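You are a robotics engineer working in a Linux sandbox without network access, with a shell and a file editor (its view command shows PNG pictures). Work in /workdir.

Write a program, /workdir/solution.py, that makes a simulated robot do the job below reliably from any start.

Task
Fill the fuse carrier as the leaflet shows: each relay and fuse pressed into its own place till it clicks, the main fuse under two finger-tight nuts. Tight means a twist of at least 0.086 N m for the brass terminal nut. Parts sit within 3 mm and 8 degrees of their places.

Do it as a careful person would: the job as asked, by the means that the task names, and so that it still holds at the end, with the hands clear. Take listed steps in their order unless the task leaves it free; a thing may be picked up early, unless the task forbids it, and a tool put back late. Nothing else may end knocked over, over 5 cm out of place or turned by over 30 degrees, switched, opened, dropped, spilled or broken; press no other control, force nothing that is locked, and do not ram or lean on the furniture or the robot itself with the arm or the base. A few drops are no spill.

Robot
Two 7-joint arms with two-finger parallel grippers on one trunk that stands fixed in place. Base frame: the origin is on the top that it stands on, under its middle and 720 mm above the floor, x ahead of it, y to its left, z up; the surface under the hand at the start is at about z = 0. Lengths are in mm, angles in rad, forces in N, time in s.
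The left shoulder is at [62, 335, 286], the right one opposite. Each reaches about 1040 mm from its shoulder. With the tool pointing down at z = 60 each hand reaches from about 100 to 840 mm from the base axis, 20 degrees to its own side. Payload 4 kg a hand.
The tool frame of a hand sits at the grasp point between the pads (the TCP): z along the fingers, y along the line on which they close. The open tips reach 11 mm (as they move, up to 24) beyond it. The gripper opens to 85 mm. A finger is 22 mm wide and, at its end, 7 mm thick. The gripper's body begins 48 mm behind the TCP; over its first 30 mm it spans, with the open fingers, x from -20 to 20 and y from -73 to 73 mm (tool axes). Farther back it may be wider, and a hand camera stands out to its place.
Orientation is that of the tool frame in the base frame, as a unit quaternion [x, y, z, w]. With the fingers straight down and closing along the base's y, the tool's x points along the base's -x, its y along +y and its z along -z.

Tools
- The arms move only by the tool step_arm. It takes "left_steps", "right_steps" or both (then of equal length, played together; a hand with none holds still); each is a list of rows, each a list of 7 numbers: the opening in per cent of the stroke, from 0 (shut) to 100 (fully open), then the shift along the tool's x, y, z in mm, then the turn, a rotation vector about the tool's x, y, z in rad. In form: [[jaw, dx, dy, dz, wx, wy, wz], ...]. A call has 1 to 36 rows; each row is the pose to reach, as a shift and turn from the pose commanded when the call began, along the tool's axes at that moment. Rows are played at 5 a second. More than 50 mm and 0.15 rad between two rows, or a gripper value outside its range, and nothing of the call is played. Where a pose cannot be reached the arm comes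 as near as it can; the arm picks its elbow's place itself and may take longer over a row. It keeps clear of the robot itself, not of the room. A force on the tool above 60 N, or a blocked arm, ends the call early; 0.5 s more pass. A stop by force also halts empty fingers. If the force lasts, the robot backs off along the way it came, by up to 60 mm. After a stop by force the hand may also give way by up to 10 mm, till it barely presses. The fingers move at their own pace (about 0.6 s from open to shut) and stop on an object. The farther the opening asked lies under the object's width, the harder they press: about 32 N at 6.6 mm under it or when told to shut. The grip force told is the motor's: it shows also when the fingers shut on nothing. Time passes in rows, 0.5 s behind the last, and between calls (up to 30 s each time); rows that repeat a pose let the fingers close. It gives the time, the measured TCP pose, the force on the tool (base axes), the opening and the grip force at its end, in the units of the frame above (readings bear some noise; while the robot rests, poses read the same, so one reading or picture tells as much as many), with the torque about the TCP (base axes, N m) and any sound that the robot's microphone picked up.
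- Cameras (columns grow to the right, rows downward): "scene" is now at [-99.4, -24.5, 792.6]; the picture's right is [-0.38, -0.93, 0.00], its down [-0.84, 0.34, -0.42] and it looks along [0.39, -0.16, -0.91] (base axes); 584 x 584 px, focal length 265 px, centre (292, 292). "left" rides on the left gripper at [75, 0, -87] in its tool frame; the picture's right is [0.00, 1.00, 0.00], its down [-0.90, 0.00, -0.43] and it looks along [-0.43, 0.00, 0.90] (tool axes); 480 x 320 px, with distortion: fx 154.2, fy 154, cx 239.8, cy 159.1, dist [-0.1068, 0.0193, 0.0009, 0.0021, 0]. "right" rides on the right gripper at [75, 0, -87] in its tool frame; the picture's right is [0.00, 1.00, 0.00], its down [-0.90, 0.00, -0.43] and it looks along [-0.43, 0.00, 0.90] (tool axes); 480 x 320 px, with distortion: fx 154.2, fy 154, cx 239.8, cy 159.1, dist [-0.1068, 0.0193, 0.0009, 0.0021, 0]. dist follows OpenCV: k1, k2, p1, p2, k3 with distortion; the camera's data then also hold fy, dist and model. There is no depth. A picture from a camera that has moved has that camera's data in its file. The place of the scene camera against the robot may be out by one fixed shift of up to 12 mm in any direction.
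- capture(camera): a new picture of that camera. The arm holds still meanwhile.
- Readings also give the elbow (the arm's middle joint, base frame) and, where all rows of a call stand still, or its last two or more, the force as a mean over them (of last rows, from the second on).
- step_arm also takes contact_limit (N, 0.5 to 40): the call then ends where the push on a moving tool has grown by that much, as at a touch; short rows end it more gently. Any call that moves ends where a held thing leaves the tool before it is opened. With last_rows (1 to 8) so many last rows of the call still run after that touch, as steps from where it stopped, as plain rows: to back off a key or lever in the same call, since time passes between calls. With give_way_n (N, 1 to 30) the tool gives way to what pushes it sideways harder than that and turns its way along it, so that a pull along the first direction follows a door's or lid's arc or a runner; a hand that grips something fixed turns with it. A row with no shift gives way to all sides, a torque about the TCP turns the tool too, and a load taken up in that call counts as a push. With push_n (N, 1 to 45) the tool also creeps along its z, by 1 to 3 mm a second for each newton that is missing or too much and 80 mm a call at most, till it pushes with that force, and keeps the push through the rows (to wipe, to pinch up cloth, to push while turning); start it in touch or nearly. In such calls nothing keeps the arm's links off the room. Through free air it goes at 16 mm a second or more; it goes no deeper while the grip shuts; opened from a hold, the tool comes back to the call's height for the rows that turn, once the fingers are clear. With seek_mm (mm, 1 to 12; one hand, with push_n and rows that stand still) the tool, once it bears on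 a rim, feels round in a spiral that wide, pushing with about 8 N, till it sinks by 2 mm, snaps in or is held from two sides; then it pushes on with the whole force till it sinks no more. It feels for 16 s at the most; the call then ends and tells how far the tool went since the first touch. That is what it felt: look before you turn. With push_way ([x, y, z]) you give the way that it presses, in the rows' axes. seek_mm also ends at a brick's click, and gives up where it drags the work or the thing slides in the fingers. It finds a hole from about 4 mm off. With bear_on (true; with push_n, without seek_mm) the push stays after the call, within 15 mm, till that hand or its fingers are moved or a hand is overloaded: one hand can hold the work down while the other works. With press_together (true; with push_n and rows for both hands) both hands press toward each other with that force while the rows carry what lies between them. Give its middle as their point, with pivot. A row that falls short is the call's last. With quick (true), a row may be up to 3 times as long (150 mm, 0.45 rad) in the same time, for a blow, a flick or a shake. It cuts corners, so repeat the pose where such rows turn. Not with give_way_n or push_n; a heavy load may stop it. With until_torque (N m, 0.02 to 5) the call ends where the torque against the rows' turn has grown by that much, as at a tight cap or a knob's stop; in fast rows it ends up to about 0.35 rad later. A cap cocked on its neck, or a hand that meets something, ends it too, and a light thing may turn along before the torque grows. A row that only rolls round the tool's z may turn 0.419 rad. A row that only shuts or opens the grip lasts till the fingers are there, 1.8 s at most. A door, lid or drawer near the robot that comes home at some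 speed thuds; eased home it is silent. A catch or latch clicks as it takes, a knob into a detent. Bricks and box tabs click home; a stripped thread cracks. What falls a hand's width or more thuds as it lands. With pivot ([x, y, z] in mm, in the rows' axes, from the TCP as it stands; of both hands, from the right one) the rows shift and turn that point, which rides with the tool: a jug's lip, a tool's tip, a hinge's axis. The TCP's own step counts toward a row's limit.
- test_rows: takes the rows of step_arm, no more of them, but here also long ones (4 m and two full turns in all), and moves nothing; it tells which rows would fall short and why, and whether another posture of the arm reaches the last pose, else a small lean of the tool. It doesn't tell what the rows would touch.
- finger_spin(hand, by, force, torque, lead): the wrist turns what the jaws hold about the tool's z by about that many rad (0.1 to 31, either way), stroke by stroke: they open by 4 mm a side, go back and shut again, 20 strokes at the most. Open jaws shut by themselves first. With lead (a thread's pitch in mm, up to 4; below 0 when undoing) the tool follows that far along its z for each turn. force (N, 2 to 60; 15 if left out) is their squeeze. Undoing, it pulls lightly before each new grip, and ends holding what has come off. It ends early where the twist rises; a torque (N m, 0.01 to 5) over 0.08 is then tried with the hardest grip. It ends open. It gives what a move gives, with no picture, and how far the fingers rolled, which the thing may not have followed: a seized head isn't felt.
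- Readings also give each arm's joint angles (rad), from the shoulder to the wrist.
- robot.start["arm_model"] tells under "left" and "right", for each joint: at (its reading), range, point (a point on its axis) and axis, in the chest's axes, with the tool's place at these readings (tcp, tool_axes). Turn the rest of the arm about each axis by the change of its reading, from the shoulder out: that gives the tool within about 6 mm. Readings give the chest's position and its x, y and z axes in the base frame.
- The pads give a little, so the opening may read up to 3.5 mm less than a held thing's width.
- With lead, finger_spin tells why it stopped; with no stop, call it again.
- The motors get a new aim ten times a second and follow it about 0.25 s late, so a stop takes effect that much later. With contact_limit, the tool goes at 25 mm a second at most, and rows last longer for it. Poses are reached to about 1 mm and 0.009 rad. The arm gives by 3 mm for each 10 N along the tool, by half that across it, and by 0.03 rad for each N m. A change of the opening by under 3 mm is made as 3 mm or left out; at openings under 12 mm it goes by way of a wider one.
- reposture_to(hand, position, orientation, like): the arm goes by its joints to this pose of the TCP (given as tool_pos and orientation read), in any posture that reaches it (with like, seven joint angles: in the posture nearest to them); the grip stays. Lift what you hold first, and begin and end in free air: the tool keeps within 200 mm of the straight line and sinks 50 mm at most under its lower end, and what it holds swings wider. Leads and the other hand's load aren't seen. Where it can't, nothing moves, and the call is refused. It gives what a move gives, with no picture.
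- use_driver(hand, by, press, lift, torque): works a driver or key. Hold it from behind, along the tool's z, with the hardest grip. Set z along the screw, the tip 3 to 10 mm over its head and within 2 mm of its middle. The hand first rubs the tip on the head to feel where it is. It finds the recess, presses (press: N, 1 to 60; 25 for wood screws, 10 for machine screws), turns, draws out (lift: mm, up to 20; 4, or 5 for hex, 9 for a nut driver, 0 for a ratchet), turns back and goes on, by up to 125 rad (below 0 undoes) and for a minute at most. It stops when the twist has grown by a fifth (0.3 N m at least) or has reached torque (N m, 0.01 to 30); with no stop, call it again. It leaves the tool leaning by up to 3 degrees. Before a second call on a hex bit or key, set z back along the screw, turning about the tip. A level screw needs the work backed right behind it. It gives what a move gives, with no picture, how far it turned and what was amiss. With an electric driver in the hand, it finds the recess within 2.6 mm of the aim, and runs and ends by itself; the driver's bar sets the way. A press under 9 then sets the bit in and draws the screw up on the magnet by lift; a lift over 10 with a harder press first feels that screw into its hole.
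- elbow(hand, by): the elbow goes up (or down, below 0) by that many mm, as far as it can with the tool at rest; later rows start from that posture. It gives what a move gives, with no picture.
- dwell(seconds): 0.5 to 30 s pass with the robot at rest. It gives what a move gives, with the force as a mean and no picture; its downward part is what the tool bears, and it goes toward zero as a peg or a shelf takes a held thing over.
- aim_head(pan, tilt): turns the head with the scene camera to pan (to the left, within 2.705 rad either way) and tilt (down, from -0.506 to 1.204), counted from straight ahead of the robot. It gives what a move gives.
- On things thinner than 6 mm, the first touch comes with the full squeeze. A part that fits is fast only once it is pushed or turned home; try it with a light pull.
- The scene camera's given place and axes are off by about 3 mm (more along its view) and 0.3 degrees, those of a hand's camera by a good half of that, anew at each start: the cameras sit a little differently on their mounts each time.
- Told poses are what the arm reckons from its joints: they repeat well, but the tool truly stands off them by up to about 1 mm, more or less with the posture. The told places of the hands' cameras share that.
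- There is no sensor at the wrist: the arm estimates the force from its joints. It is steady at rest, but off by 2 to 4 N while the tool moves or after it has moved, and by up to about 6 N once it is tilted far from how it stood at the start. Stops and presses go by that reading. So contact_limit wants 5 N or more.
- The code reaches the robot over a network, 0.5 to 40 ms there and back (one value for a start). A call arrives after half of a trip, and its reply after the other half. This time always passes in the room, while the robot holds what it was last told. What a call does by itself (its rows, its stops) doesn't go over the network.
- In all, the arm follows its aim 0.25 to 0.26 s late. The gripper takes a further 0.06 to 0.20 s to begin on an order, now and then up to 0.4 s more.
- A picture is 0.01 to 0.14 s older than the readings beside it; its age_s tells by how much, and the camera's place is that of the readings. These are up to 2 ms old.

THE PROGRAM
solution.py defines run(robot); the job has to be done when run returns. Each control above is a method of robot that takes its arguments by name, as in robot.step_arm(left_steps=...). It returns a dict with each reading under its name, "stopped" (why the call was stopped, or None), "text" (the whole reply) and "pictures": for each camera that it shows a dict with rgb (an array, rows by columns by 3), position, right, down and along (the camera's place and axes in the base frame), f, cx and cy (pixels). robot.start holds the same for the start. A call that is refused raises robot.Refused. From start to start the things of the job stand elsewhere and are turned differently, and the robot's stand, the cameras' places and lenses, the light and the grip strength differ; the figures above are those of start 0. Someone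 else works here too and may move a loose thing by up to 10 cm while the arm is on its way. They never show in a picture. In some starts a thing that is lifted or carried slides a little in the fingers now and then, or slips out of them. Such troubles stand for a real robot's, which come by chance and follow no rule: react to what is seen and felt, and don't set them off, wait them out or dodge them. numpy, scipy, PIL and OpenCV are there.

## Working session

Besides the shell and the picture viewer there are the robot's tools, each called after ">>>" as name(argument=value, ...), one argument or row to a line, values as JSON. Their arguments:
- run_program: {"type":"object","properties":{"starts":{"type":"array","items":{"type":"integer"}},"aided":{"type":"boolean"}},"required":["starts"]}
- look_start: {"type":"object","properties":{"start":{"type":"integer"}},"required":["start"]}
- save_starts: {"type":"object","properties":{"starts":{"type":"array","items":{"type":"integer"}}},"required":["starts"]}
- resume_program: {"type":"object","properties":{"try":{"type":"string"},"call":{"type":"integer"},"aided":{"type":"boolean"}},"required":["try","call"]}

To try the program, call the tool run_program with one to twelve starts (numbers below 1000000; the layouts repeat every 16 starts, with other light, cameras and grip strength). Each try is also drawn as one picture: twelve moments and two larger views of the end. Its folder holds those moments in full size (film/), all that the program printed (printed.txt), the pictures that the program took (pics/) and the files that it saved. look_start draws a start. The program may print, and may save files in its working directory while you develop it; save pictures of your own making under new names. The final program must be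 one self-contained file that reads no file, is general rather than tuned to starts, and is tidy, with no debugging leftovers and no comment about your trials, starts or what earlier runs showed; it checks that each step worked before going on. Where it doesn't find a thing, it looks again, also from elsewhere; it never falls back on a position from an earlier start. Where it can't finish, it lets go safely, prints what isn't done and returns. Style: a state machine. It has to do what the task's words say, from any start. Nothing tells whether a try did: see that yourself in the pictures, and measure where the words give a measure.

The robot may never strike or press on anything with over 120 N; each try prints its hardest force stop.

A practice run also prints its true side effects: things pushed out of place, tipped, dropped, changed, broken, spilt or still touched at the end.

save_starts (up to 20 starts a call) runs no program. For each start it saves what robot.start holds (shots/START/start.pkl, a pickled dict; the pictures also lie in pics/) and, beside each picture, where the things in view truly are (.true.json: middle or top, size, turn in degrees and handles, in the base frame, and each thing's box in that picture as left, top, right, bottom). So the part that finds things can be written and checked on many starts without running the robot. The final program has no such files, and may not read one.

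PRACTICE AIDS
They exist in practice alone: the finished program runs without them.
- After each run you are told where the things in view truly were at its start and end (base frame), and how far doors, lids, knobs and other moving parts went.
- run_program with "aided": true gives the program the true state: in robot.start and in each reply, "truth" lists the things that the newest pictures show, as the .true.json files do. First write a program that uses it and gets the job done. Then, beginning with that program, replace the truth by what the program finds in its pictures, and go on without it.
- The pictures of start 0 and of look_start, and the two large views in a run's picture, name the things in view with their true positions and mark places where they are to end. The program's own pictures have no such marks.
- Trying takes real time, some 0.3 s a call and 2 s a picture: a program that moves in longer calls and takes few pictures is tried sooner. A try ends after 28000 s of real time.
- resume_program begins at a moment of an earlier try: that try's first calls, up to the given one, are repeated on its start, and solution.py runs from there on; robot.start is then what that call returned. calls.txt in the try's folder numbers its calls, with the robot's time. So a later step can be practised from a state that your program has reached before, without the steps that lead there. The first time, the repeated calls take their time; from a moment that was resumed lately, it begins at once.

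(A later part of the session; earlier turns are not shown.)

>>> run_program(
  starts=[19,25,26,27,28,29,30,31,33,36,38,40],
  aided=true,
)

```text
start 19: the program ran to its end; ended at 1671 s after 879 calls; force stops 0; side effects: none; picture: runs/018_start19/film.png
truly, at the start (base frame, mm): main fuse middle [412.0, 28.0, 7.0], turned -144.0 degrees; brass terminal nut middle [275.0, 323.0, 6.0], turned 141.0 degrees; brass terminal nut middle [199.0, 420.0, 6.0], turned -133.0 degrees; black relay middle [403.0, 227.0, 14.0], turned -138.0 degrees; grey relay middle [465.0, 374.0, 14.0], turned -140.0 degrees; black relay middle [353.0, 428.0, 14.0], turned 123.0 degrees; blue relay middle [466.0, 445.0, 14.0], turned -50.0 degrees; pink cartridge fuse middle [181.0, 317.0, 6.0], turned 69.0 degrees; green cartridge fuse middle [152.0, 377.0, 6.0], turned 36.0 degrees; yellow cartridge fuse middle [170.0, 212.0, 6.0], turned -35.0 degrees; green blade fuse middle [128.0, -30.0, 5.0], turned 168.0 degrees; yellow blade fuse middle [223.0, -278.0, 5.0], turned 104.0 degrees; red blade fuse middle [154.0, 67.0, 5.0], turned -115.0 degrees; orange blade fuse middle [393.0, -44.0, 5.0], turned 76.0 degrees; yellow blade fuse middle [91.0, -169.0, 5.0], turned 164.0 degrees; blue blade fuse middle [396.0, -107.0, 5.0], turned 167.0 degrees
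truly, at the end (base frame, mm): main fuse middle [272.0, 19.0, 50.0], turned 90.0 degrees; brass terminal nut middle [248.0, 19.0, 55.0], turned -52.0 degrees; brass terminal nut middle [299.0, 19.0, 55.0], turned 39.0 degrees; black relay middle [313.0, 112.0, 50.0], turned -90.0 degrees; grey relay middle [313.0, 157.0, 50.0], turned -90.0 degrees; black relay middle [313.0, 202.0, 50.0], turned -90.0 degrees; blue relay middle [313.0, 67.0, 50.0], turned -90.0 degrees; pink cartridge fuse middle [318.0, 245.0, 41.0], turned -90.0 degrees; green cartridge fuse middle [273.0, 245.0, 41.0], turned -91.0 degrees; yellow cartridge fuse middle [228.0, 245.0, 41.0], turned 91.0 degrees; green blade fuse middle [237.0, 207.0, 46.0], turned -90.0 degrees; yellow blade fuse middle [238.0, 115.0, 47.0], turned -90.0 degrees; red blade fuse middle [238.0, 161.0, 47.0], turned -90.0 degrees; orange blade fuse middle [238.0, 138.0, 46.0], turned -90.0 degrees; yellow blade fuse middle [238.0, 184.0, 47.0], turned -90.0 degrees; blue blade fuse middle [238.0, 92.0, 46.0], turned -90.0 degrees
The carrier is filled.

start 25: the program ran to its end; ended at 3202 s after 1741 calls; force stops 0; side effects: none; picture: runs/018_start25/film.png
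truly, at the start (base frame, mm): main fuse middle [413.0, -346.0, 7.0], turned -53.0 degrees; brass terminal nut middle [284.0, 332.0, 6.0], turned 22.0 degrees; black relay middle [420.0, 94.0, 14.0], turned 21.0 degrees; grey relay middle [415.0, 304.0, 14.0], turned -139.0 degrees; black relay middle [289.0, 227.0, 14.0], turned -44.0 degrees; blue relay middle [433.0, -53.0, 14.0], turned 84.0 degrees; pink cartridge fuse middle [183.0, 328.0, 6.0], turned 171.0 degrees; green cartridge fuse middle [358.0, 260.0, 6.0], turned 89.0 degrees; yellow cartridge fuse middle [177.0, 207.0, 6.0], turned -9.0 degrees; green blade fuse middle [182.0, -315.0, 5.0], turned 171.0 degrees; yellow blade fuse middle [429.0, -246.0, 5.0], turned -172.0 degrees; red blade fuse middle [148.0, 44.0, 5.0], turned -80.0 degrees; orange blade fuse middle [157.0, -220.0, 5.0], turned -15.0 degrees; yellow blade fuse middle [426.0, -116.0, 5.0], turned 82.0 degrees; blue blade fuse middle [95.0, -50.0, 5.0], turned -23.0 degrees; green blade fuse middle [367.0, -219.0, 5.0], turned 81.0 degrees
truly, at the end (base frame, mm): main fuse middle [272.0, -131.0, 50.0], turned -90.0 degrees; black relay middle [420.0, 94.0, 14.0], turned 21.0 degrees; grey relay middle [313.0, 7.0, 50.0], turned -90.0 degrees; black relay middle [313.0, 52.0, 50.0], turned -90.0 degrees; blue relay middle [313.0, -83.0, 50.0], turned -90.0 degrees; green blade fuse middle [238.0, 57.0, 46.0], turned -90.0 degrees; yellow blade fuse middle [238.0, 34.0, 46.0], turned -90.0 degrees; red blade fuse middle [239.0, 11.0, 47.0], turned -90.0 degrees; orange blade fuse middle [238.0, -12.0, 47.0], turned -90.0 degrees; yellow blade fuse middle [238.0, -35.0, 46.0], turned -90.0 degrees; blue blade fuse middle [238.0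, -58.0, 46.0], turned -90.0 degrees; green blade fuse middle [239.0, -81.0, 47.0], turned -90.0 degrees; leaflet middle [598.0, 86.0, 133.0], turned -97.0 degrees
black relay for (40, 76): the fingers touch something 7 mm short of the part
black relay for (40, 76): the right arm didn't get there: another posture
black relay for (40, -14): the right arm didn't get there: another posture
black relay for (40, -14): the right arm didn't get there: another posture
Not done: black relay for (40, -14)

start 26: the program ran to its end; ended at 1715 s after 932 calls; force stops 0; side effects: none; picture: runs/018_start26/film.png
truly, at the start (base frame, mm): main fuse middle [6.0, -96.0, 7.0], turned 147.0 degrees; brass terminal nut middle [153.0, 266.0, 6.0], turned 54.0 degrees; brass terminal nut middle [331.0, 464.0, 6.0], turned 36.0 degrees; black relay middle [198.0, 409.0, 14.0], turned -98.0 degrees; grey relay middle [94.0, 195.0, 14.0], turned 115.0 degrees; black relay middle [345.0, 345.0, 14.0], turned 93.0 degrees; blue relay middle [257.0, 345.0, 14.0], turned 58.0 degrees; pink cartridge fuse middle [299.0, 587.0, 6.0], turned 56.0 degrees; green cartridge fuse middle [456.0, 214.0, 6.0], turned 93.0 degrees; yellow cartridge fuse middle [374.0, 393.0, 6.0], turned -4.0 degrees; green blade fuse middle [93.0, 112.0, 5.0], turned -16.0 degrees; yellow blade fuse middle [446.0, 130.0, 5.0], turned -5.0 degrees; red blade fuse middle [373.0, -137.0, 5.0], turned -92.0 degrees; orange blade fuse middle [376.0, -77.0, 5.0], turned -42.0 degrees; yellow blade fuse middle [405.0, -197.0, 5.0], turned -148.0 degrees; blue blade fuse middle [80.0, -227.0, 5.0], turned -72.0 degrees
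truly, at the end (base frame, mm): main fuse middle [273.0, 19.0, 50.0], turned 89.0 degrees; brass terminal nut middle [248.0, 19.0, 55.0], turned 116.0 degrees; brass terminal nut middle [299.0, 19.0, 55.0], turned 180.0 degrees; black relay middle [313.0, 202.0, 50.0], turned -91.0 degrees; grey relay middle [313.0, 157.0, 50.0], turned -90.0 degrees; black relay middle [313.0, 112.0, 50.0], turned -90.0 degrees; blue relay middle [313.0, 67.0, 50.0], turned -90.0 degrees; green blade fuse middle [239.0, 207.0, 46.0], turned -90.0 degrees; yellow blade fuse middle [238.0, 115.0, 47.0], turned -90.0 degrees; red blade fuse middle [239.0, 161.0, 46.0], turned -90.0 degrees; orange blade fuse middle [239.0, 138.0, 47.0], turned -90.0 degrees; yellow blade fuse middle [239.0, 184.0, 47.0], turned -90.0 degrees; blue blade fuse middle [238.0, 92.0, 47.0], turned -90.0 degrees; green blade fuse middle [238.0, 69.0, 46.0], turned -90.0 degrees; leaflet middle [597.0, 94.0, 133.0], turned -93.0 degrees
black relay for (40, -14): the fingers shut at 31 mm, not at 28
black relay for (40, -14): the fingers shut at 31 mm, not at 28
yellow blade fuse for (-35, 58): the right arm finds no free way
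yellow blade fuse for (-35, 58): the right arm finds no free way
The carrier is filled.

start 27: the program ran to its end; ended at 1698 s after 917 calls; force stops 0; side effects: none; picture: runs/018_start27/film.png
truly, at the start (base frame, mm): main fuse middle [294.0, -391.0, 7.0], turned -166.0 degrees; brass terminal nut middle [332.0, -108.0, 6.0], turned -121.0 degrees; brass terminal nut middle [308.0, 151.0, 6.0], turned 148.0 degrees; black relay middle [320.0, 29.0, 14.0], turned -93.0 degrees; grey relay middle [37.0, 184.0, 14.0], turned 178.0 degrees; black relay middle [1.0, 258.0, 14.0], turned -141.0 degrees; blue relay middle [258.0, 151.0, 14.0], turned 18.0 degrees; pink cartridge fuse middle [376.0, -12.0, 6.0], turned 98.0 degrees; green cartridge fuse middle [202.0, 175.0, 6.0], turned 47.0 degrees; yellow cartridge fuse middle [336.0, 281.0, 6.0], turned -123.0 degrees; green blade fuse middle [448.0, -234.0, 5.0], turned 50.0 degrees; yellow blade fuse middle [272.0, -273.0, 5.0], turned -131.0 degrees; red blade fuse middle [54.0, 78.0, 5.0], turned 112.0 degrees; yellow blade fuse middle [278.0, -198.0, 5.0], turned 43.0 degrees; blue blade fuse middle [188.0, -199.0, 5.0], turned 175.0 degrees; green blade fuse middle [-7.0, -174.0, 5.0], turned -160.0 degrees
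truly, at the end (base frame, mm): main fuse middle [173.0, -131.0, 50.0], turned 90.0 degrees; brass terminal nut middle [198.0, -131.0, 55.0], turned -142.0 degrees; brass terminal nut middle [147.0, -131.0, 55.0], turned 40.0 degrees; black relay middle [213.0, 52.0, 50.0], turned -90.0 degrees; grey relay middle [213.0, 7.0, 50.0], turned -90.0 degrees; black relay middle [213.0, -38.0, 50.0], turned -90.0 degrees; blue relay middle [213.0, -83.0, 50.0], turned -90.0 degrees; pink cartridge fuse middle [218.0, 95.0, 41.0], turned -90.0 degrees; green cartridge fuse middle [173.0, 95.0, 41.0], turned -90.0 degrees; yellow cartridge fuse middle [128.0, 95.0, 41.0], turned -90.0 degrees; green blade fuse middle [138.0, 57.0, 46.0], turned -90.0 degrees; yellow blade fuse middle [138.0, 34.0, 47.0], turned -90.0 degrees; red blade fuse middle [138.0, 11.0, 47.0], turned -90.0 degrees; orange blade fuse middle [138.0, -12.0, 47.0], turned -90.0 degrees; yellow blade fuse middle [138.0, -35.0, 47.0], turned -90.0 degrees; blue blade fuse middle [138.0, -58.0, 47.0], turned -90.0 degrees
black relay for (40, -14): no click, 11 mm over the seat
green blade fuse for (-35, -57): the right arm didn't get there: another posture
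The carrier is filled.

start 28: the program ran to its end; ended at 2979 s after 1625 calls; force stops 0; side effects: none; picture: runs/018_start28/film.png
truly, at the start (base frame, mm): main fuse middle [22.0, -545.0, 7.0], turned -96.0 degrees; brass terminal nut middle [410.0, -212.0, 6.0], turned -103.0 degrees; brass terminal nut middle [405.0, -119.0, 6.0], turned 113.0 degrees; black relay middle [88.0, -35.0, 14.0], turned 59.0 degrees; grey relay middle [327.0, -20.0, 14.0], turned 10.0 degrees; black relay middle [105.0, -126.0, 14.0], turned 9.0 degrees; blue relay middle [17.0, -84.0, 14.0], turned 2.0 degrees; pink cartridge fuse middle [260.0, 168.0, 6.0], turned 153.0 degrees; green cartridge fuse middle [230.0, 40.0, 6.0], turned -49.0 degrees; yellow cartridge fuse middle [92.0, -257.0, 6.0], turned -158.0 degrees; green blade fuse middle [346.0, -361.0, 5.0], turned 72.0 degrees; yellow blade fuse middle [384.0, -288.0, 5.0], turned 79.0 degrees; red blade fuse middle [37.0, -240.0, 5.0], turned 5.0 degrees; orange blade fuse middle [11.0, -442.0, 5.0], turned -55.0 degrees; yellow blade fuse middle [353.0, -495.0, 5.0], turned -40.0 degrees; blue blade fuse middle [248.0, -644.0, 5.0], turned -165.0 degrees
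truly, at the end (base frame, mm): main fuse middle [224.0, -331.0, 50.0], turned -90.0 degrees; brass terminal nut middle [197.0, -331.0, 55.0], turned 157.0 degrees; brass terminal nut middle [248.0, -331.0, 55.0], turned 99.0 degrees; black relay middle [263.0, -238.0, 50.0], turned -90.0 degrees; grey relay middle [263.0, -193.0, 50.0], turned -90.0 degrees; black relay middle [263.0, -148.0, 50.0], turned -90.0 degrees; blue relay middle [263.0, -283.0, 50.0], turned -90.0 degrees; pink cartridge fuse middle [268.0, -105.0, 41.0], turned -90.0 degrees; green cartridge fuse middle [223.0, -105.0, 41.0], turned -90.0 degrees; yellow cartridge fuse middle [322.0, -217.0, 7.0], turned 11.0 degrees; green blade fuse middle [187.0, -143.0, 46.0], turned -90.0 degrees; yellow blade fuse middle [188.0, -166.0, 47.0], turned -90.0 degrees; red blade fuse middle [188.0, -189.0, 47.0], turned -90.0 degrees; orange blade fuse middle [188.0, -212.0, 47.0], turned -90.0 degrees; yellow blade fuse middle [187.0, -235.0, 46.0], turned -90.0 degrees; blue blade fuse middle [187.0, -258.0, 46.0], turned -90.0 degrees
opped: stopped in row 2 (left hand): the held thing left the tool; the commanded pose is now the measured one
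brass nut for (-25, -108): the stroke was stopped: stopped in row 2 (left hand): the held thing left the tool; the commanded pose is now the measured one
brass nut for (-25, -108): the stroke was stopped: stopped in row 2 (left hand): the held thing left the tool; the commanded pose is now the measured one
black relay for (40, -14): the left arm didn't get there: another posture
yellow cartridge fuse for (-45, 119): the yellow cartridge fuse has left the fingers
yellow cartridge fuse for (-45, 119): there is no room to take it
yellow cartridge fuse for (-45, 119): there is no room to take it
yellow cartridge fuse for (-45, 119): there is no room to take it
yellow cartridge fuse for (-45, 119): there is no room to take it
yellow cartridge fuse for (-45, 119): there is no room to take it
yellow cartridge fuse for (-45, 119): there is no room to take it
yellow cartridge fuse for (-45, 119): there is no room to take it
yellow cartridge fuse for (-45, 119): there is no room to take it
yellow cartridge fuse for (-45, 119): there is no room to take it
yellow cartridge fuse for (-45, 119): there is no room to take it
yellow cartridge fuse for (-45, 119): there is no room to take it
yellow cartridge fuse for (-45, 119): there is no room to take it
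red blade fuse for (-35, 35): the fingers shut at 23 mm, not at 35
red blade fuse for (-35, 35): the fingers shut at 0 mm, not at 25
red blade fuse for (-35, 35): the fingers shut at 0 mm, not at 27
yellow cartridge fuse for (-45, 119): there is no room to take it
yellow cartridge fuse for (-45, 119): there is no room to take it
yellow cartridge fuse for (-45, 119): there is no room to take it
yellow cartridge fuse for (-45, 119): there is no room to take it
yellow cartridge fuse for (-45, 119): there is no room to take it
yellow cartridge fuse for (-45, 119): there is no room to take it
yellow cartridge fuse for (-45, 119): there is no room to take it
yellow cartridge fuse for (-45, 119): there is no room to take it
yellow cartridge fuse for (-45, 119): there is no room to take it
yellow cartridge fuse for (-45, 119): there is no room to take it
yellow cartridge fuse for (-45, 119): there is no room to take it
yellow cartridge fuse for (-45, 119): there is no room to take it
yellow cartridge fuse for (-45, 119): there is no room to take it
Not done: brass nut for (-25, -108); yellow cartridge fuse for (-45, 119)

start 29: the program ran to its end; ended at 1633 s after 892 calls; force stops 0; side effects: none; picture: runs/018_start29/film.png
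truly, at the start (base frame, mm): main fuse middle [470.0, -236.0, 7.0], turned -59.0 degrees; brass terminal nut middle [313.0, 317.0, 6.0], turned -145.0 degrees; brass terminal nut middle [431.0, 126.0, 6.0], turned 3.0 degrees; black relay middle [138.0, 152.0, 14.0], turned -43.0 degrees; grey relay middle [268.0, 446.0, 14.0], turned -157.0 degrees; black relay middle [370.0, 165.0, 14.0], turned 48.0 degrees; blue relay middle [192.0, 413.0, 14.0], turned 178.0 degrees; pink cartridge fuse middle [445.0, 374.0, 6.0], turned 81.0 degrees; green cartridge fuse middle [350.0, 388.0, 6.0], turned -23.0 degrees; yellow cartridge fuse middle [250.0, 245.0, 6.0], turned 4.0 degrees; green blade fuse middle [105.0, -225.0, 5.0], turned -111.0 degrees; yellow blade fuse middle [143.0, -8.0, 5.0], turned 154.0 degrees; red blade fuse middle [139.0, -165.0, 5.0], turned 85.0 degrees; orange blade fuse middle [387.0, -75.0, 5.0], turned 111.0 degrees; yellow blade fuse middle [391.0, -180.0, 5.0], turned -167.0 degrees; blue blade fuse middle [370.0, -329.0, 5.0], turned 139.0 degrees
truly, at the end (base frame, mm): main fuse middle [272.0, -81.0, 50.0], turned -90.0 degrees; brass terminal nut middle [247.0, -81.0, 55.0], turned -78.0 degrees; brass terminal nut middle [298.0, -81.0, 55.0], turned -15.0 degrees; black relay middle [313.0, 102.0, 50.0], turned -90.0 degrees; grey relay middle [313.0, 57.0, 50.0], turned -90.0 degrees; black relay middle [313.0, 12.0, 50.0], turned -90.0 degrees; blue relay middle [313.0, -33.0, 50.0], turned -90.0 degrees; green blade fuse middle [239.0, -31.0, 47.0], turned -90.0 degrees; yellow blade fuse middle [239.0, 15.0, 47.0], turned -90.0 degrees; red blade fuse middle [238.0, 61.0, 47.0], turned -90.0 degrees; orange blade fuse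 middle [239.0, 38.0, 46.0], turned -90.0 degrees; yellow blade fuse middle [239.0, 84.0, 47.0], turned -90.0 degrees; blue blade fuse middle [239.0, -8.0, 46.0], turned -90.0 degrees; green blade fuse middle [239.0, 107.0, 46.0], turned -90.0 degrees
The carrier is filled.

start 30: the program ran to its end; ended at 1713 s after 909 calls; force stops 0; side effects: none; picture: runs/018_start30/film.png
truly, at the start (base frame, mm): main fuse middle [410.0, -308.0, 7.0], turned -94.0 degrees; brass terminal nut middle [175.0, -197.0, 6.0], turned -3.0 degrees; brass terminal nut middle [373.0, 344.0, 6.0], turned -53.0 degrees; black relay middle [448.0, 38.0, 14.0], turned 136.0 degrees; grey relay middle [156.0, 155.0, 14.0], turned 134.0 degrees; black relay middle [411.0, -46.0, 14.0], turned -77.0 degrees; blue relay middle [320.0, 157.0, 14.0], turned 104.0 degrees; pink cartridge fuse middle [150.0, -114.0, 6.0], turned 61.0 degrees; green cartridge fuse middle [478.0, 203.0, 6.0], turned -21.0 degrees; yellow cartridge fuse middle [148.0, 289.0, 6.0], turned 39.0 degrees; green blade fuse middle [419.0, -229.0, 5.0], turned 23.0 degrees; yellow blade fuse middle [97.0, -84.0, 5.0], turned 52.0 degrees; red blade fuse middle [115.0, -235.0, 5.0], turned 124.0 degrees; orange blade fuse middle [377.0, -161.0, 5.0], turned 5.0 degrees; yellow blade fuse middle [356.0, -469.0, 5.0], turned 79.0 degrees; blue blade fuse middle [453.0, -137.0, 5.0], turned 2.0 degrees
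truly, at the end (base frame, mm): main fuse middle [272.0, -181.0, 50.0], turned -90.0 degrees; brass terminal nut middle [247.0, -181.0, 55.0], turned -127.0 degrees; brass terminal nut middle [298.0, -181.0, 55.0], turned 5.0 degrees; black relay middle [313.0, -88.0, 50.0], turned -90.0 degrees; grey relay middle [313.0, -43.0, 50.0], turned -90.0 degrees; black relay middle [313.0, 2.0, 50.0], turned -90.0 degrees; blue relay middle [313.0, -133.0, 50.0], turned -90.0 degrees; pink cartridge fuse middle [318.0, 45.0, 41.0], turned -90.0 degrees; green cartridge fuse middle [273.0, 45.0, 41.0], turned -90.0 degrees; yellow cartridge fuse middle [228.0, 45.0, 41.0], turned -90.0 degrees; green blade fuse middle [239.0, 7.0, 46.0], turned -90.0 degrees; yellow blade fuse middle [239.0, -85.0, 46.0], turned -90.0 degrees; red blade fuse middle [238.0, -39.0, 46.0], turned -90.0 degrees; orange blade fuse middle [239.0, -62.0, 47.0], turned -90.0 degrees; yellow blade fuse middle [239.0, -16.0, 47.0], turned -90.0 degrees; blue blade fuse middle [238.0, -108.0, 46.0], turned -90.0 degrees
black relay for (40, 76): the black relay has left the fingers
yellow cartridge fuse for (-45, 119): the fingers touch something 11 mm short of the part
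The carrier is filled.

start 31: the program ran to its end; ended at 1809 s after 967 calls; force stops 0; side effects: none; picture: runs/018_start31/film.png
truly, at the start (base frame, mm): main fuse middle [508.0, -366.0, 7.0], turned -159.0 degrees; brass terminal nut middle [228.0, 240.0, 6.0], turned -83.0 degrees; brass terminal nut middle [213.0, 206.0, 6.0], turned 87.0 degrees; black relay middle [230.0, 139.0, 14.0], turned -27.0 degrees; grey relay middle [312.0, 148.0, 14.0], turned -135.0 degrees; black relay middle [470.0, 259.0, 14.0], turned 24.0 degrees; blue relay middle [368.0, 337.0, 14.0], turned -155.0 degrees; pink cartridge fuse middle [374.0, 41.0, 6.0], turned -33.0 degrees; green cartridge fuse middle [169.0, 27.0, 6.0], turned 17.0 degrees; yellow cartridge fuse middle [179.0, 385.0, 6.0], turned 67.0 degrees; green blade fuse middle [178.0, -468.0, 5.0], turned -177.0 degrees; yellow blade fuse middle [215.0, -248.0, 5.0], turned -173.0 degrees; red blade fuse middle [411.0, -322.0, 5.0], turned 143.0 degrees; orange blade fuse middle [313.0, -231.0, 11.0], turned -106.0 degrees; yellow blade fuse middle [269.0, -240.0, 6.0], turned -92.0 degrees; blue blade fuse middle [133.0, -156.0, 5.0], turned -13.0 degrees
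truly, at the end (base frame, mm): main fuse middle [273.0, -182.0, 50.0], turned 90.0 degrees; brass terminal nut middle [298.0, -181.0, 55.0], turned -168.0 degrees; brass terminal nut middle [247.0, -181.0, 55.0], turned -23.0 degrees; black relay middle [313.0, 2.0, 50.0], turned -90.0 degrees; grey relay middle [313.0, -43.0, 50.0], turned -91.0 degrees; black relay middle [313.0, -88.0, 50.0], turned -90.0 degrees; blue relay middle [313.0, -133.0, 50.0], turned -90.0 degrees; pink cartridge fuse middle [318.0, 45.0, 41.0], turned -90.0 degrees; green cartridge fuse middle [273.0, 45.0, 41.0], turned -90.0 degrees; yellow cartridge fuse middle [228.0, 45.0, 41.0], turned -90.0 degrees; green blade fuse middle [238.0, -131.0, 47.0], turned -90.0 degrees; yellow blade fuse middle [238.0, -16.0, 47.0], turned 90.0 degrees; red blade fuse middle [239.0, -39.0, 47.0], turned -90.0 degrees; orange blade fuse middle [238.0, -62.0, 47.0], turned -90.0 degrees; yellow blade fuse middle [238.0, -85.0, 47.0], turned -90.0 degrees; blue blade fuse middle [238.0, -108.0, 46.0], turned -90.0 degrees
yellow cartridge fuse for (-45, 119): the left arm finds no free way
The carrier is filled.

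start 33: the program ran to its end; ended at 1662 s after 889 calls; force stops 0; side effects: none; picture: runs/018_start33/film.png
truly, at the start (base frame, mm): main fuse middle [389.0, -37.0, 7.0], turned 142.0 degrees; brass terminal nut middle [364.0, 96.0, 6.0], turned -164.0 degrees; black relay middle [357.0, 205.0, 14.0], turned 163.0 degrees; grey relay middle [269.0, 307.0, 14.0], turned 4.0 degrees; black relay middle [213.0, 465.0, 14.0], turned -53.0 degrees; blue relay middle [401.0, 312.0, 14.0], turned 78.0 degrees; pink cartridge fuse middle [86.0, 126.0, 6.0], turned 132.0 degrees; green cartridge fuse middle [227.0, 367.0, 6.0], turned -143.0 degrees; yellow cartridge fuse middle [314.0, 363.0, 6.0], turned -177.0 degrees; green blade fuse middle [35.0, -230.0, 5.0], turned 130.0 degrees; yellow blade fuse middle [390.0, 35.0, 5.0], turned 128.0 degrees; red blade fuse middle [139.0, 84.0, 8.0], turned 169.0 degrees; orange blade fuse middle [116.0, -11.0, 5.0], turned -10.0 degrees; yellow blade fuse middle [61.0, -67.0, 5.0], turned -25.0 degrees; blue blade fuse middle [351.0, -226.0, 5.0], turned 31.0 degrees; green blade fuse middle [172.0, -79.0, 11.0], turned -74.0 degrees
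truly, at the end (base frame, mm): main fuse middle [222.0, -31.0, 50.0], turned 90.0 degrees; brass terminal nut middle [197.0, -31.0, 55.0], turned 77.0 degrees; brass terminal nut middle [249.0, -31.0, 55.0], turned 59.0 degrees; black relay middle [263.0, 152.0, 50.0], turned -90.0 degrees; grey relay middle [263.0, 107.0, 50.0], turned -90.0 degrees; black relay middle [263.0, 62.0, 50.0], turned -90.0 degrees; blue relay middle [263.0, 17.0, 50.0], turned -90.0 degrees; pink cartridge fuse middle [268.0, 195.0, 41.0], turned -90.0 degrees; green cartridge fuse middle [223.0, 195.0, 41.0], turned -90.0 degrees; yellow cartridge fuse middle [178.0, 195.0, 41.0], turned -90.0 degrees; green blade fuse middle [188.0, 19.0, 46.0], turned -90.0 degrees; yellow blade fuse middle [188.0, 134.0, 47.0], turned -90.0 degrees; red blade fuse middle [188.0, 111.0, 47.0], turned -90.0 degrees; orange blade fuse middle [188.0, 88.0, 47.0], turned -90.0 degrees; yellow blade fuse middle [189.0, 65.0, 47.0], turned -90.0 degrees; blue blade fuse middle [188.0, 42.0, 46.0], turned -90.0 degrees
The carrier is filled.

start 36: the program ran to its end; ended at 2578 s after 1469 calls; force stops 0; side effects: none; picture: runs/018_start36/film.png
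truly, at the start (base frame, mm): main fuse middle [37.0, -626.0, 7.0], turned -54.0 degrees; brass terminal nut middle [389.0, 41.0, 6.0], turned 98.0 degrees; brass terminal nut middle [392.0, -184.0, 6.0], turned -5.0 degrees; black relay middle [77.0, 49.0, 14.0], turned -142.0 degrees; grey relay middle [304.0, -53.0, 14.0], turned -145.0 degrees; black relay middle [316.0, 66.0, 14.0], turned -89.0 degrees; blue relay middle [204.0, -15.0, 14.0], turned -13.0 degrees; pink cartridge fuse middle [100.0, -157.0, 6.0], turned 176.0 degrees; green cartridge fuse middle [48.0, -248.0, 6.0], turned -56.0 degrees; yellow cartridge fuse middle [387.0, -136.0, 6.0], turned -158.0 degrees; green blade fuse middle [146.0, -651.0, 5.0], turned 92.0 degrees; red blade fuse middle [414.0, -498.0, 5.0], turned -48.0 degrees; orange blade fuse middle [339.0, -686.0, 5.0], turned 111.0 degrees; yellow blade fuse middle [368.0, -430.0, 5.0], turned 24.0 degrees; blue blade fuse middle [156.0, -254.0, 5.0], turned 124.0 degrees; green blade fuse middle [189.0, -312.0, 8.0], turned 165.0 degrees
truly, at the end (base frame, mm): main fuse middle [273.0, -381.0, 50.0], turned -90.0 degrees; brass terminal nut middle [299.0, -381.0, 55.0], turned 78.0 degrees; brass terminal nut middle [247.0, -381.0, 55.0], turned -109.0 degrees; black relay middle [313.0, -198.0, 50.0], turned -90.0 degrees; grey relay middle [313.0, -243.0, 50.0], turned -90.0 degrees; black relay middle [313.0, -288.0, 50.0], turned -90.0 degrees; blue relay middle [313.0, -333.0, 50.0], turned -90.0 degrees; pink cartridge fuse middle [318.0, -155.0, 41.0], turned -90.0 degrees; green cartridge fuse middle [273.0, -155.0, 41.0], turned -90.0 degrees; yellow cartridge fuse middle [228.0, -155.0, 41.0], turned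 -90.0 degrees; green blade fuse middle [239.0, -193.0, 46.0], turned -90.0 degrees; yellow blade fuse middle [130.0, -430.0, 5.0], turned -161.0 degrees; red blade fuse middle [239.0, -239.0, 47.0], turned -90.0 degrees; orange blade fuse middle [238.0, -262.0, 47.0], turned -90.0 degrees; yellow blade fuse middle [238.0, -216.0, 47.0], turned -90.0 degrees; blue blade fuse middle [239.0, -308.0, 46.0], turned -90.0 degrees
black relay for (40, 76): the right arm didn't get there: another posture
green cartridge fuse for (0, 119): the right arm didn't get there: another posture
green blade fuse for (-35, 81): the fingers shut at 22 mm, not at 36
yellow blade fuse for (-35, -11): the fingers shut at 0 mm, not at 29
yellow blade fuse for (-35, -11): there is no room to take it
yellow blade fuse for (-35, -11): there is no room to take it
yellow blade fuse for (-35, -11): there is no room to take it
yellow blade fuse for (-35, -11): there is no room to take it
yellow blade fuse for (-35, -11): there is no room to take it
yellow blade fuse for (-35, -11): there is no room to take it
yellow blade fuse for (-35, -11): there is no room to take it
yellow blade fuse for (-35, -11): there is no room to take it
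yellow blade fuse for (-35, -11): there is no room to take it
yellow blade fuse for (-35, -11): there is no room to take it
yellow blade fuse for (-35, -11): there is no room to take it
yellow blade fuse for (-35, -11): there is no room to take it
yellow blade fuse for (-35, -11): there is no room to take it
yellow blade fuse for (-35, -11): there is no room to take it
yellow blade fuse for (-35, -11): there is no room to take it
yellow blade fuse for (-35, -11): there is no room to take it
yellow blade fuse for (-35, -11): there is no room to take it
yellow blade fuse for (-35, -11): there is no room to take it
yellow blade fuse for (-35, -11): there is no room to take it
yellow blade fuse for (-35, -11): there is no room to take it
yellow blade fuse for (-35, -11): there is no room to take it
yellow blade fuse for (-35, -11): there is no room to take it
yellow blade fuse for (-35, -11): there is no room to take it
yellow blade fuse for (-35, -11): there is no room to take it
yellow blade fuse for (-35, -11): there is no room to take it
Not done: yellow blade fuse for (-35, -11)

start 38: the program ran to its end; ended at 3187 s after 1834 calls; force stops 1, the hardest at 62 N; side effects: none; picture: runs/018_start38/film.png
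truly, at the start (base frame, mm): main fuse middle [418.0, -213.0, 7.0], turned 174.0 degrees; brass terminal nut middle [317.0, 316.0, 6.0], turned -163.0 degrees; black relay middle [200.0, 198.0, 14.0], turned 97.0 degrees; grey relay middle [457.0, 7.0, 14.0], turned -140.0 degrees; black relay middle [133.0, 10.0, 14.0], turned 170.0 degrees; blue relay middle [292.0, 253.0, 14.0], turned 72.0 degrees; pink cartridge fuse middle [350.0, 178.0, 6.0], turned -131.0 degrees; green cartridge fuse middle [153.0, 57.0, 6.0], turned -87.0 degrees; yellow cartridge fuse middle [185.0, -90.0, 6.0], turned -171.0 degrees; green blade fuse middle [433.0, -338.0, 5.0], turned 168.0 degrees; yellow blade fuse middle [414.0, -423.0, 5.0], turned 2.0 degrees; red blade fuse middle [367.0, -155.0, 5.0], turned -113.0 degrees; orange blade fuse middle [270.0, -238.0, 6.0], turned -90.0 degrees; yellow blade fuse middle [351.0, -227.0, 10.0], turned -37.0 degrees; blue blade fuse middle [13.0, -219.0, 5.0], turned -148.0 degrees; green blade fuse middle [137.0, -97.0, 5.0], turned -103.0 degrees
truly, at the end (base frame, mm): main fuse middle [272.0, -181.0, 51.0], turned 90.0 degrees; brass terminal nut middle [51.0, 18.0, 6.0], turned 104.0 degrees; brass terminal nut middle [247.0, -181.0, 55.0], turned -97.0 degrees; black relay middle [313.0, 2.0, 50.0], turned -90.0 degrees; grey relay middle [313.0, -43.0, 50.0], turned -90.0 degrees; black relay middle [313.0, -88.0, 50.0], turned -90.0 degrees; blue relay middle [313.0, -133.0, 50.0], turned -90.0 degrees; pink cartridge fuse middle [318.0, 45.0, 41.0], turned -90.0 degrees; green cartridge fuse middle [273.0, 45.0, 41.0], turned -90.0 degrees; yellow cartridge fuse middle [228.0, 45.0, 41.0], turned -90.0 degrees;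 green blade fuse middle [239.0, -131.0, 47.0], turned -90.0 degrees; yellow blade fuse middle [238.0, -16.0, 47.0], turned -90.0 degrees; red blade fuse middle [239.0, -39.0, 47.0], turned -90.0 degrees; orange blade fuse middle [239.0, -62.0, 46.0], turned -90.0 degrees; yellow blade fuse middle [238.0, -85.0, 46.0], turned -90.0 degrees; blue blade fuse middle [238.0, -108.0, 47.0], turned -90.0 degrees
brass nut for (25, -108): the fingers shut at 0 mm, not at 13
brass nut for (25, -108): there is no room to take it
grey relay for (40, 31): the fingers shut at 41 mm, not at 28
red blade fuse for (-35, 35): the fingers shut at 0 mm, not at 9
brass nut for (25, -108): the right arm finds no free way
brass nut for (25, -108): the right arm didn't get there: stopped (right hand): the arm was blocked (hand on something outside); the commanded pose is now the measured one
brass nut for (25, -108): the right arm didn't get there: stopped (right hand): the force on the tool passed its limit at 62 N (the readings are from after the stop); the commanded pose is now the measured one
Not done: brass nut for (25, -108)

start 40: the program ran to its end; ended at 2422 s after 1289 calls; force stops 9, the hardest at 60 N; side effects: none; picture: runs/018_start40/film.png
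truly, at the start (base frame, mm): main fuse middle [96.0, -75.0, 7.0], turned 161.0 degrees; brass terminal nut middle [272.0, 345.0, 6.0], turned -41.0 degrees; brass terminal nut middle [369.0, 306.0, 6.0], turned 115.0 degrees; black relay middle [73.0, 118.0, 14.0], turned 115.0 degrees; grey relay middle [432.0, 137.0, 14.0], turned 52.0 degrees; black relay middle [446.0, 334.0, 14.0], turned 129.0 degrees; blue relay middle [319.0, 352.0, 14.0], turned 107.0 degrees; pink cartridge fuse middle [424.0, 61.0, 6.0], turned -70.0 degrees; green cartridge fuse middle [161.0, 155.0, 6.0], turned -24.0 degrees; yellow cartridge fuse middle [134.0, 93.0, 6.0], turned -102.0 degrees; green blade fuse middle [430.0, -25.0, 5.0], turned -80.0 degrees; yellow blade fuse middle [154.0, -275.0, 5.0], turned 47.0 degrees; red blade fuse middle [272.0, -394.0, 5.0], turned -118.0 degrees; orange blade fuse middle [450.0, -217.0, 5.0], turned -164.0 degrees; yellow blade fuse middle [278.0, -188.0, 23.0], turned 90.0 degrees; blue blade fuse middle [365.0, -7.0, 5.0], turned -96.0 degrees
truly, at the end (base frame, mm): main fuse middle [273.0, -82.0, 50.0], turned 90.0 degrees; brass terminal nut middle [247.0, -81.0, 55.0], turned -139.0 degrees; black relay middle [313.0, 102.0, 50.0], turned -90.0 degrees; grey relay middle [313.0, 57.0, 50.0], turned -90.0 degrees; black relay middle [313.0, 12.0, 50.0], turned -90.0 degrees; blue relay middle [313.0, -33.0, 50.0], turned -90.0 degrees; pink cartridge fuse middle [318.0, 145.0, 41.0], turned -90.0 degrees; green cartridge fuse middle [273.0, 145.0, 41.0], turned -90.0 degrees; yellow cartridge fuse middle [228.0, 145.0, 41.0], turned -90.0 degrees; green blade fuse middle [238.0, 107.0, 46.0], turned -90.0 degrees; yellow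 blade fuse middle [238.0, 84.0, 47.0], turned -90.0 degrees; red blade fuse middle [239.0, 61.0, 46.0], turned -90.0 degrees; orange blade fuse middle [238.0, 38.0, 47.0], turned -90.0 degrees; yellow blade fuse middle [282.0, -188.0, 34.0], turned 90.0 degrees; blue blade fuse middle [238.0, -8.0, 46.0], turned -90.0 degrees; green blade fuse middle [238.0, -31.0, 46.0], turned -90.0 degrees
w blade fuse has left the fingers
yellow blade fuse for (-35, -11): the yellow blade fuse has left the fingers
yellow blade fuse for (-35, -11): the yellow blade fuse has left the fingers
yellow blade fuse for (-35, -11): the yellow blade fuse has left the fingers
yellow blade fuse for (-35, -11): the yellow blade fuse has left the fingers
yellow blade fuse for (-35, -11): the yellow blade fuse has left the fingers
yellow blade fuse for (-35, -11): the yellow blade fuse has left the fingers
yellow blade fuse for (-35, -11): the yellow blade fuse has left the fingers
yellow blade fuse for (-35, -11): the yellow blade fuse has left the fingers
yellow blade fuse for (-35, -11): the yellow blade fuse has left the fingers
yellow blade fuse for (-35, -11): the yellow blade fuse has left the fingers
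yellow blade fuse for (-35, -11): the yellow blade fuse has left the fingers
yellow blade fuse for (-35, -11): the left arm didn't get there: stopped (left hand): the held thing left the tool; the commanded pose is now the measured one
yellow blade fuse for (-35, -11): the yellow blade fuse has left the fingers
blue blade fuse for (-35, -34): the fingers shut at 23 mm, not at 36
yellow blade fuse for (-35, -11): the yellow blade fuse has left the fingers
yellow blade fuse for (-35, -11): the yellow blade fuse has left the fingers
yellow blade fuse for (-35, -11): the yellow blade fuse has left the fingers
yellow blade fuse for (-35, -11): the yellow blade fuse has left the fingers
yellow blade fuse for (-35, -11): the yellow blade fuse has left the fingers
yellow blade fuse for (-35, -11): the yellow blade fuse has left the fingers
yellow blade fuse for (-35, -11): the fingers shut at 33 mm, not at 29
yellow blade fuse for (-35, -11): the yellow blade fuse has left the fingers
yellow blade fuse for (-35, -11): the yellow blade fuse has left the fingers
yellow blade fuse for (-35, -11): the right arm didn't get there: stopped (right hand): the force on the tool passed its limit at 60 N (the readings are from after the stop); the commanded pose is now the measured one
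yellow blade fuse for (-35, -11): the right arm didn't get there: stopped (right hand): the force on the tool passed its limit at 60 N (the readings are from after the stop); the commanded pose is now the measured one
yellow blade fuse for (-35, -11): the yellow blade fuse has left the fingers
yellow blade fuse for (-35, -11): the fingers shut at 34 mm, not at 29
Not done: yellow blade fuse for (-35, -11)
```

```bash
cd /workdir && cat dev/lg.sh dev/sum.py && python3 dev/sum.py 018 9 | cut -c1-330
```

```text
#!/bin/bash
# usage: lg.sh run from to  (sim seconds)
awk -v a=$2 -v b=$3 '$1+0>=a && $1+0<=b' /workdir/runs/$1*/log.txt | grep -v "${4:-XXXX}" | sed -E "s/stopped( in row [0-9]+)? \((left|right) hand\):/STOP/; s/the force on the tool changed.*/touch/; s/; the commanded.*//; s/the (left|right) tool went since the first touch/went/; s/[{}']//g; s/ +/ /g; s/\[ /[/g; s/contact_limit: /cl/; s/step_a/s/; s/repost/R/" | cut -c1-${W:-200}
# sum.py RUN [min states]: the states of each step that wasn't plain
import sys,glob,re
AB=dict(find='f',inspect='i',pick='P',carry='',line_up='L',press_home='!',hand_over='H',park='K',recover='*',give_up='GIVEUP',done='',next_step='',tighten='T',set_on_stud='!',lay_on_studs='!')
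for f in sorted(glob.glob('/workdir/runs/%s*/log.txt'%sys.argv[1])):
    out=[];cur=None
    for l in open(f):
        w=l.split()
        if len(w)>2 and w[1]=='STATE':
            t=float(w[0])
            if w[2]=='next_step' or cur is None or w[2] in('check_all',):
                if cur: out.append((cur[0],cur[1],t-cur[1],cur[2]))
                cur=[None,t,'']
            else:
                m=re.search(r'step (\w+)',l); cur[0]=m.group(1); cur[2]+=AB.get(w[2],'<'+w[2]+'>')
    out.append((cur[0],cur[1],t-cur[1],cur[2]))
    lim=int(sys.argv[2]) if len(sys.argv)>2 else 0
    print(f.split('/')[-2][4:],' '.join('%s@%.0f:%s'%(s,t0,re.sub(r'f{3,}',lambda m:'f%d'%len(m.group()),q)[:60]) for s,t0,d,q in out if len(q.replace('f',''))>lim or q.count('f')>8),'END',t)
start19 None@0:<calibrate> 12@1216:fiPKiPKiPKiPHL! None@1664:<finish><report> END 1670.8
start25 None@0:<calibrate> 3@553:fifiPHLLH*Kif8*f17if13iPL! 5@1035:f19*f54if35if20GIVEUP 5@2726:f47*f12if15<report> END 3202.1
start26 None@0:<calibrate> 5@694:fiP*fifif4iP*fiPHL! 11@1182:fiPH*H*KiPHL! None@1708:<finish><report> END 1715.0
start27 None@0:<calibrate> 5@650:fiPHHLL!*KiPL! None@1693:<finish><report> END 1698.5
start28 None@0:<calibrate> 1@100:fiPL!T*T*T*T*T*T*T*T*T*T*T*T*T*GIVEUP 5@826:fiPKiPHL*L! 9@1210:fiPKiPH*fiffiP*fiP*fiP*fiP*fiP*fiP*fiP*fiP*fiP*fiP*fiP*fiP*G 12@1548:fiP*fiP*fiP*fiPKiPHL! 1@2012:f22if81ifififif20GIVEUP 9@2802:fiP*fiP*fiP*fiP*fiP*fiP*fiP*fiP*fiP*fiP*fiP*fiP*fiP*GIVEUP None@2964:<finish><report> END 2978.8
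start29 None@0:<calibrate> 5@692:fifififif5iPHL! None@1627:<finish><report> END 1632.9
start30 None@0:<calibrate> 3@544:fiPH*fiPKiPHL! None@1707:<finish><report> END 1713.0
start31 None@0:<calibrate> 9@964:fififififif3iPH*HL! 13@1359:fififififififiPKiPHL! None@1802:<finish><report> END 1808.8
start33 None@0:<calibrate> None@1654:<finish><report> END 1661.5
start36 None@0:<calibrate> 3@575:fiPH*HHKiPHL! 8@971:fiPKiPH*HL! 14@1512:fiP*fiP*fiP*fiP*fiP*fiP*fiP*fiP*fiP*fiP*fiP*fiP*fiP*GIVEUP 16@1702:fif6if8if3if3if3if4if36if4if4if6iffif3if12if4if5iPKiPHL! 14@2469:fiP*fiP*fiP*fiP*fiP*fiP*fiP*fiP*fiP*fiP*fiP*fiP*fiP*GIVEUP None@2570:<finish><report> END 2578.4
start38 None@0:<calibrate> 2@336:f10if4ififififif13ifififififif9ifiP*fiP*fif5ifififif13ififif 4@1139:fifif13iP*fiPHL! 12@1870:fifififififififiP*fiPKiPHL! 2@2407:fifif16*f16*f10*f32ifif8ififififfif17ifif9GIVEUP None@3181:<finish><report> END 3187.0
start40 None@0:<calibrate> 14@1342:f4iPL*ffiP*ffiP*f4iP*f9iP*ffiP*ffiP*f8iP*ffiP*ffiP*ffiP*f*ff 15@1897:fiP*fiPKiPHL! 14@2118:fiP*ffiPL*ffiP*ffiP*ffiPL*ffiP*ffiP*fiP*fiP*fiPL*L*K*ffiP*GI None@2414:<finish><report> END 2422.3
```

```bash
cd /workdir && W=190 dev/lg.sh 018_start25 0 3300 '#\|STATE\|carrier\|grasp' | grep -i 'relay\|TROUB' | head -50; cat dev/v18.py
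```

```text
 42.2 + new blue relay m0.80 at [439.5 -62.3 14. ] z[-0.99, 0.16, 0.0] | err [6.5 -9.3 0. ] yaw 84.0 tilt 90 WRONG
 42.2 + new black relay m0.71 at [291.5 232. 14. ] z[-0.71, -0.71, 0.0] | err [2.5 5. 0. ] yaw -44.0 tilt 90 WRONG
 42.2 + new black relay m0.66 at [411.9 95.2 14. ] z[0.87, -0.5, 0.0] | err [-8.1 1.2 -0. ] yaw 21.0 tilt 90 WRONG
 42.2 + new black relay m0.82 at [359.6 -17.3 14. ] z[0.26, -0.97, 0.0] | blue relay err [-73.4 35.7 0. ] yaw 84.0 tilt 90 WRONG
 562.3 examine black relay [359.6 -17.3 14. ] -> None
 562.3 - gone blue relay [439.5 -62.3 14. ]
 562.3 + new blue relay m1.02 at [432.8 -52.5 14. ] z[-0.1, -1.0, 0.0] | err [-0.2 0.5 0. ] yaw 84.0 tilt 90
 569.5 examine black relay [291.5 232. 14. ] -> black relay m0.85 at [289.4 228.2 14. ] z[-0.74, 0.67, 0.0] | err [0.4 1.2 0. ] yaw -44.0 tilt 90
 569.5 + new grey relay m0.84 at [421.9 311.5 14. ] z[-0.77, -0.63, 0.0] | err [6.9 7.5 0. ] yaw -139.0 tilt 90 WRONG
 606.1 grip moved [0.3 -0. -0. ] turned [0. 0.1 0. ] black relay m0.85 at [406.5 -227.3 115.6] z[0.25, 0.45, 0.86] | err [2.5 -0.3 3.6] yaw -74.0 tilt 30 x[0.93, 0.13, -0.34]
 615.2 grip moved [0. 0. -0.] turned [-0. 0.1 -0. ] black relay m0.85 at [406.6 -227.6 115.7] z[0.25, 0.44, 0.86] | err [1.6 1.4 2.7] yaw -73.0 tilt 31 x[0.93, 0.13, -0.34]
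 621.8 grip moved [5. 0. 2.8] turned [31.4 -0. 177.2] black relay m0.85 at [307.7 52.6 131.4] z[0.35, -0.0, 0.94] | err [-4.3 -0.4 3.4] yaw -90.0 tilt 1 WRONG x[-0.94, 0.0, 0.35]
 630.6 grip moved [-3.8 0. -10.3] turned [168.7 -0. -62.7] black relay m0.85 at [312.6 52.8 145.5] z[0.0, -0.0, -1.0] | err [5.6 -0.2 12.5] yaw 90.0 tilt 21 WRONG x[1.0, -0.0, 0.0]
 641.4 grip moved [-1.7 -0. 2.4] turned [-0. -13.2 0. ] black relay m0.85 at [434.9 -251.7 135. ] z[0.23, -0.97, 0.03] | err [-2.1 10.3 -0. ] yaw -6.0 tilt 91 WRONG x[0.97, 0.23, 0.09]
 647.1 TROUBLE the fingers touch something 7 mm short of the part
 670.3 examine black relay [409.5 180.3 30.4] -> grey relay m0.66 at [410. 190.5 14. ] z[-0.01, -1.0, 0.0] | black relay err [-0. 8.5 -5. ] yaw 0.0 tilt 0 WRONG
 670.3 - gone black relay [411.9 95.2 14. ]
 670.3 + new grey relay m0.83 at [422.3 94.1 14. ] z[-0.91, -0.41, 0.0] | black relay err [2.3 0.1 0. ] yaw 21.0 tilt 90 WRONG
 732.6 TROUBLE the right arm didnt get there: another posture
 811.6 examine grey relay [410. 190.5 14. ] -> grey relay m0.75 at [409.4 183.1 18.5] z[0.0, 0.0, 1.0] | black relay err [-0.6 1.1 -0.5] yaw 0.0 tilt 0 WRONG
 917.0 examine grey relay [409.4 183.1 18.5] -> black relay m0.66 at [409.3 183.9 18.5] z[0.0, 0.0, 1.0] | err [-0.7 1.9 -0.5] yaw 0.0 tilt 0
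 938.5 grip moved [-0. 0. 0.] turned [0. -0. 0.] black relay m0.66 at [312.6 51.4 134.3] z[-0.0, 0.0, 1.0] | err [2.6 -0.6 0.3] yaw -90.0 tilt 0 x[1.0, -0.01, 0.0]
 956.1 examine grey relay [421.9 311.5 14. ] -> grey relay m0.89 at [415. 303.7 14. ] z[0.74, 0.67, 0.0] | err [-0. -0.3 0. ] yaw -139.0 tilt 90
 985.3 grip moved [-0.1 -0. -0.1] turned [0. 0. -0.] grey relay m0.89 at [418.9 224.6 162.8] z[-0.1, -0.58, 0.81] | err [-0.1 -0.4 -0.2] yaw 90.0 tilt 36 x[-1.0, 0.06, -0.08]
 994.5 grip moved [0.2 -0. -0.3] turned [0. -0. -0.] grey relay m0.89 at [418.9 224.2 162.6] z[-0.1, -0.58, 0.81] | err [-0.1 0.2 0.6] yaw 90.0 tilt 36 x[-1.0, 0.06, -0.08]
1005.8 grip moved [0. -0. 0.] turned [-0. -0. -0.] grey relay m0.89 at [312.1 7.8 134.1] z[0.0, -0.0, 1.0] | err [0.1 0.8 1.1] yaw -90.0 tilt 0 x[1.0, -0.0, -0.0]
1136.1 TROUBLE the right arm didnt get there: another posture
1485.4 + new black relay m0.48 at [362. 17.4 18.5] z[-0.0, -0.0, -1.0] | grey relay err [49. 10.4 -31.5] yaw -90.0 tilt 0 WRONG
1496.5 examine black relay [362. 17.4 18.5] -> None
1702.6 + new black relay m0.54 at [356.8 -20.3 14. ] z[0.54, -0.84, 0.0] | grey relay err [43.8 -27.3 -36. ] yaw -90.0 tilt 0 WRONG
1711.7 examine black relay [356.8 -20.3 14. ] -> None
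1841.0 examine blue relay [432.8 -52.5 14. ] -> blue relay m0.88 at [433.8 -53.5 14. ] z[-0.1, -1.0, 0.0] | err [0.8 -0.5 0. ] yaw 84.0 tilt 90
1868.7 grip moved [-0.5 -0. 0.1] turned [0. 0. 0.] blue relay m0.88 at [422.3 -226.6 108.8] z[0.41, -0.42, 0.81] | err [0.3 0.4 -0.2] yaw 92.0 tilt 36 x[-0.91, -0.21, 0.35]
1878.0 grip moved [0. -0. -0.2] turned [0. 0. -0.] blue relay m0.88 at [422.2 -226.3 108.9] z[0.41, -0.42, 0.81] | err [0.2 0.7 -0.1] yaw 92.0 tilt 35 x[-0.91, -0.21, 0.35]
1888.1 grip moved [0. -0. 0.] turned [0. 0. -0.] blue relay m0.88 at [312.3 -82.2 134.6] z[0.0, 0.0, 1.0] | err [1.3 0.8 -0.4] yaw -90.0 tilt 0 x[1.0, -0.01, -0.0]
3045.2 TROUBLE the right arm didnt get there: another posture
3111.5 + new black relay m0.63 at [365.7 -37.3 14. ] z[0.35, 0.94, 0.0] | grey relay err [52.7 -44.3 -36. ] yaw -90.0 tilt 0 WRONG
3128.4 examine black relay [365.7 -37.3 14. ] -> None
# v18.py RUN x y z from_look colour: crops of the nearest looks at a point, with the colour's evidence
exec(open('/workdir/dev/rec.py').read())
import sys
ims=[]
for spec in sys.argv[1:]:
    run,x,y,z,n0,col=spec.split(','); p=np.array([x,y,z],float); L=looks(run)[int(n0):]
    def q(r):
        v=View(pic_of(r)); return v.scale(p)+3*max(v.slant(p)-.5,0) if v.shows(p[None])[0] else 99
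    for r in sorted(L[:60],key=q)[:3]:
        rig,v=view_of(r); N=60; c=v.project(p).round().astype(int)-N//2; t=v.tints
        im=cv2.resize(255*(patch(v.rgb,c,np.array((N,N)))/255)**0.7,None,fx=4,fy=4,interpolation=cv2.INTER_CUBIC).clip(0,255).astype(np.uint8)
        cv2.putText(im,'%s %d %s'%(run[9:],r['n'],r['state']),(2,12),0,.42,(255,255,0),1,cv2.LINE_AA); ims.append(im)
        ims.append(cv2.resize(np.dstack([patch(t.own(col),c,np.array((N,N)))*255,patch(t.strength,c,np.array((N,N)))*500,patch(t.bare+t.wood,c,np.array((N,N)))*90]).clip(0,255),None,fx=4,fy=4,interpolation=0).astype(np.uint8))
        u=v.project(p).round().astype(int); print(run,r['n'],'hue',t.hue[u[1],u[0]].round(2),'str',t.strength[u[1],u[0]].round(2),'well',sees_well(v,p),[(b.sum(),[(f.name,round(f.merit,2)) for f in identify([v],b,rig.room)[:1]]) for b,pl in blobs_in(v,rig.room) if b[u[1]-5:u[1]+6,u[0]-5:u[0]+6].any()],[(t.name,t.middle) for t in rig.room.loose if np.linalg.norm(t.middle-p)<40])
save('a',grid(ims,6))
```

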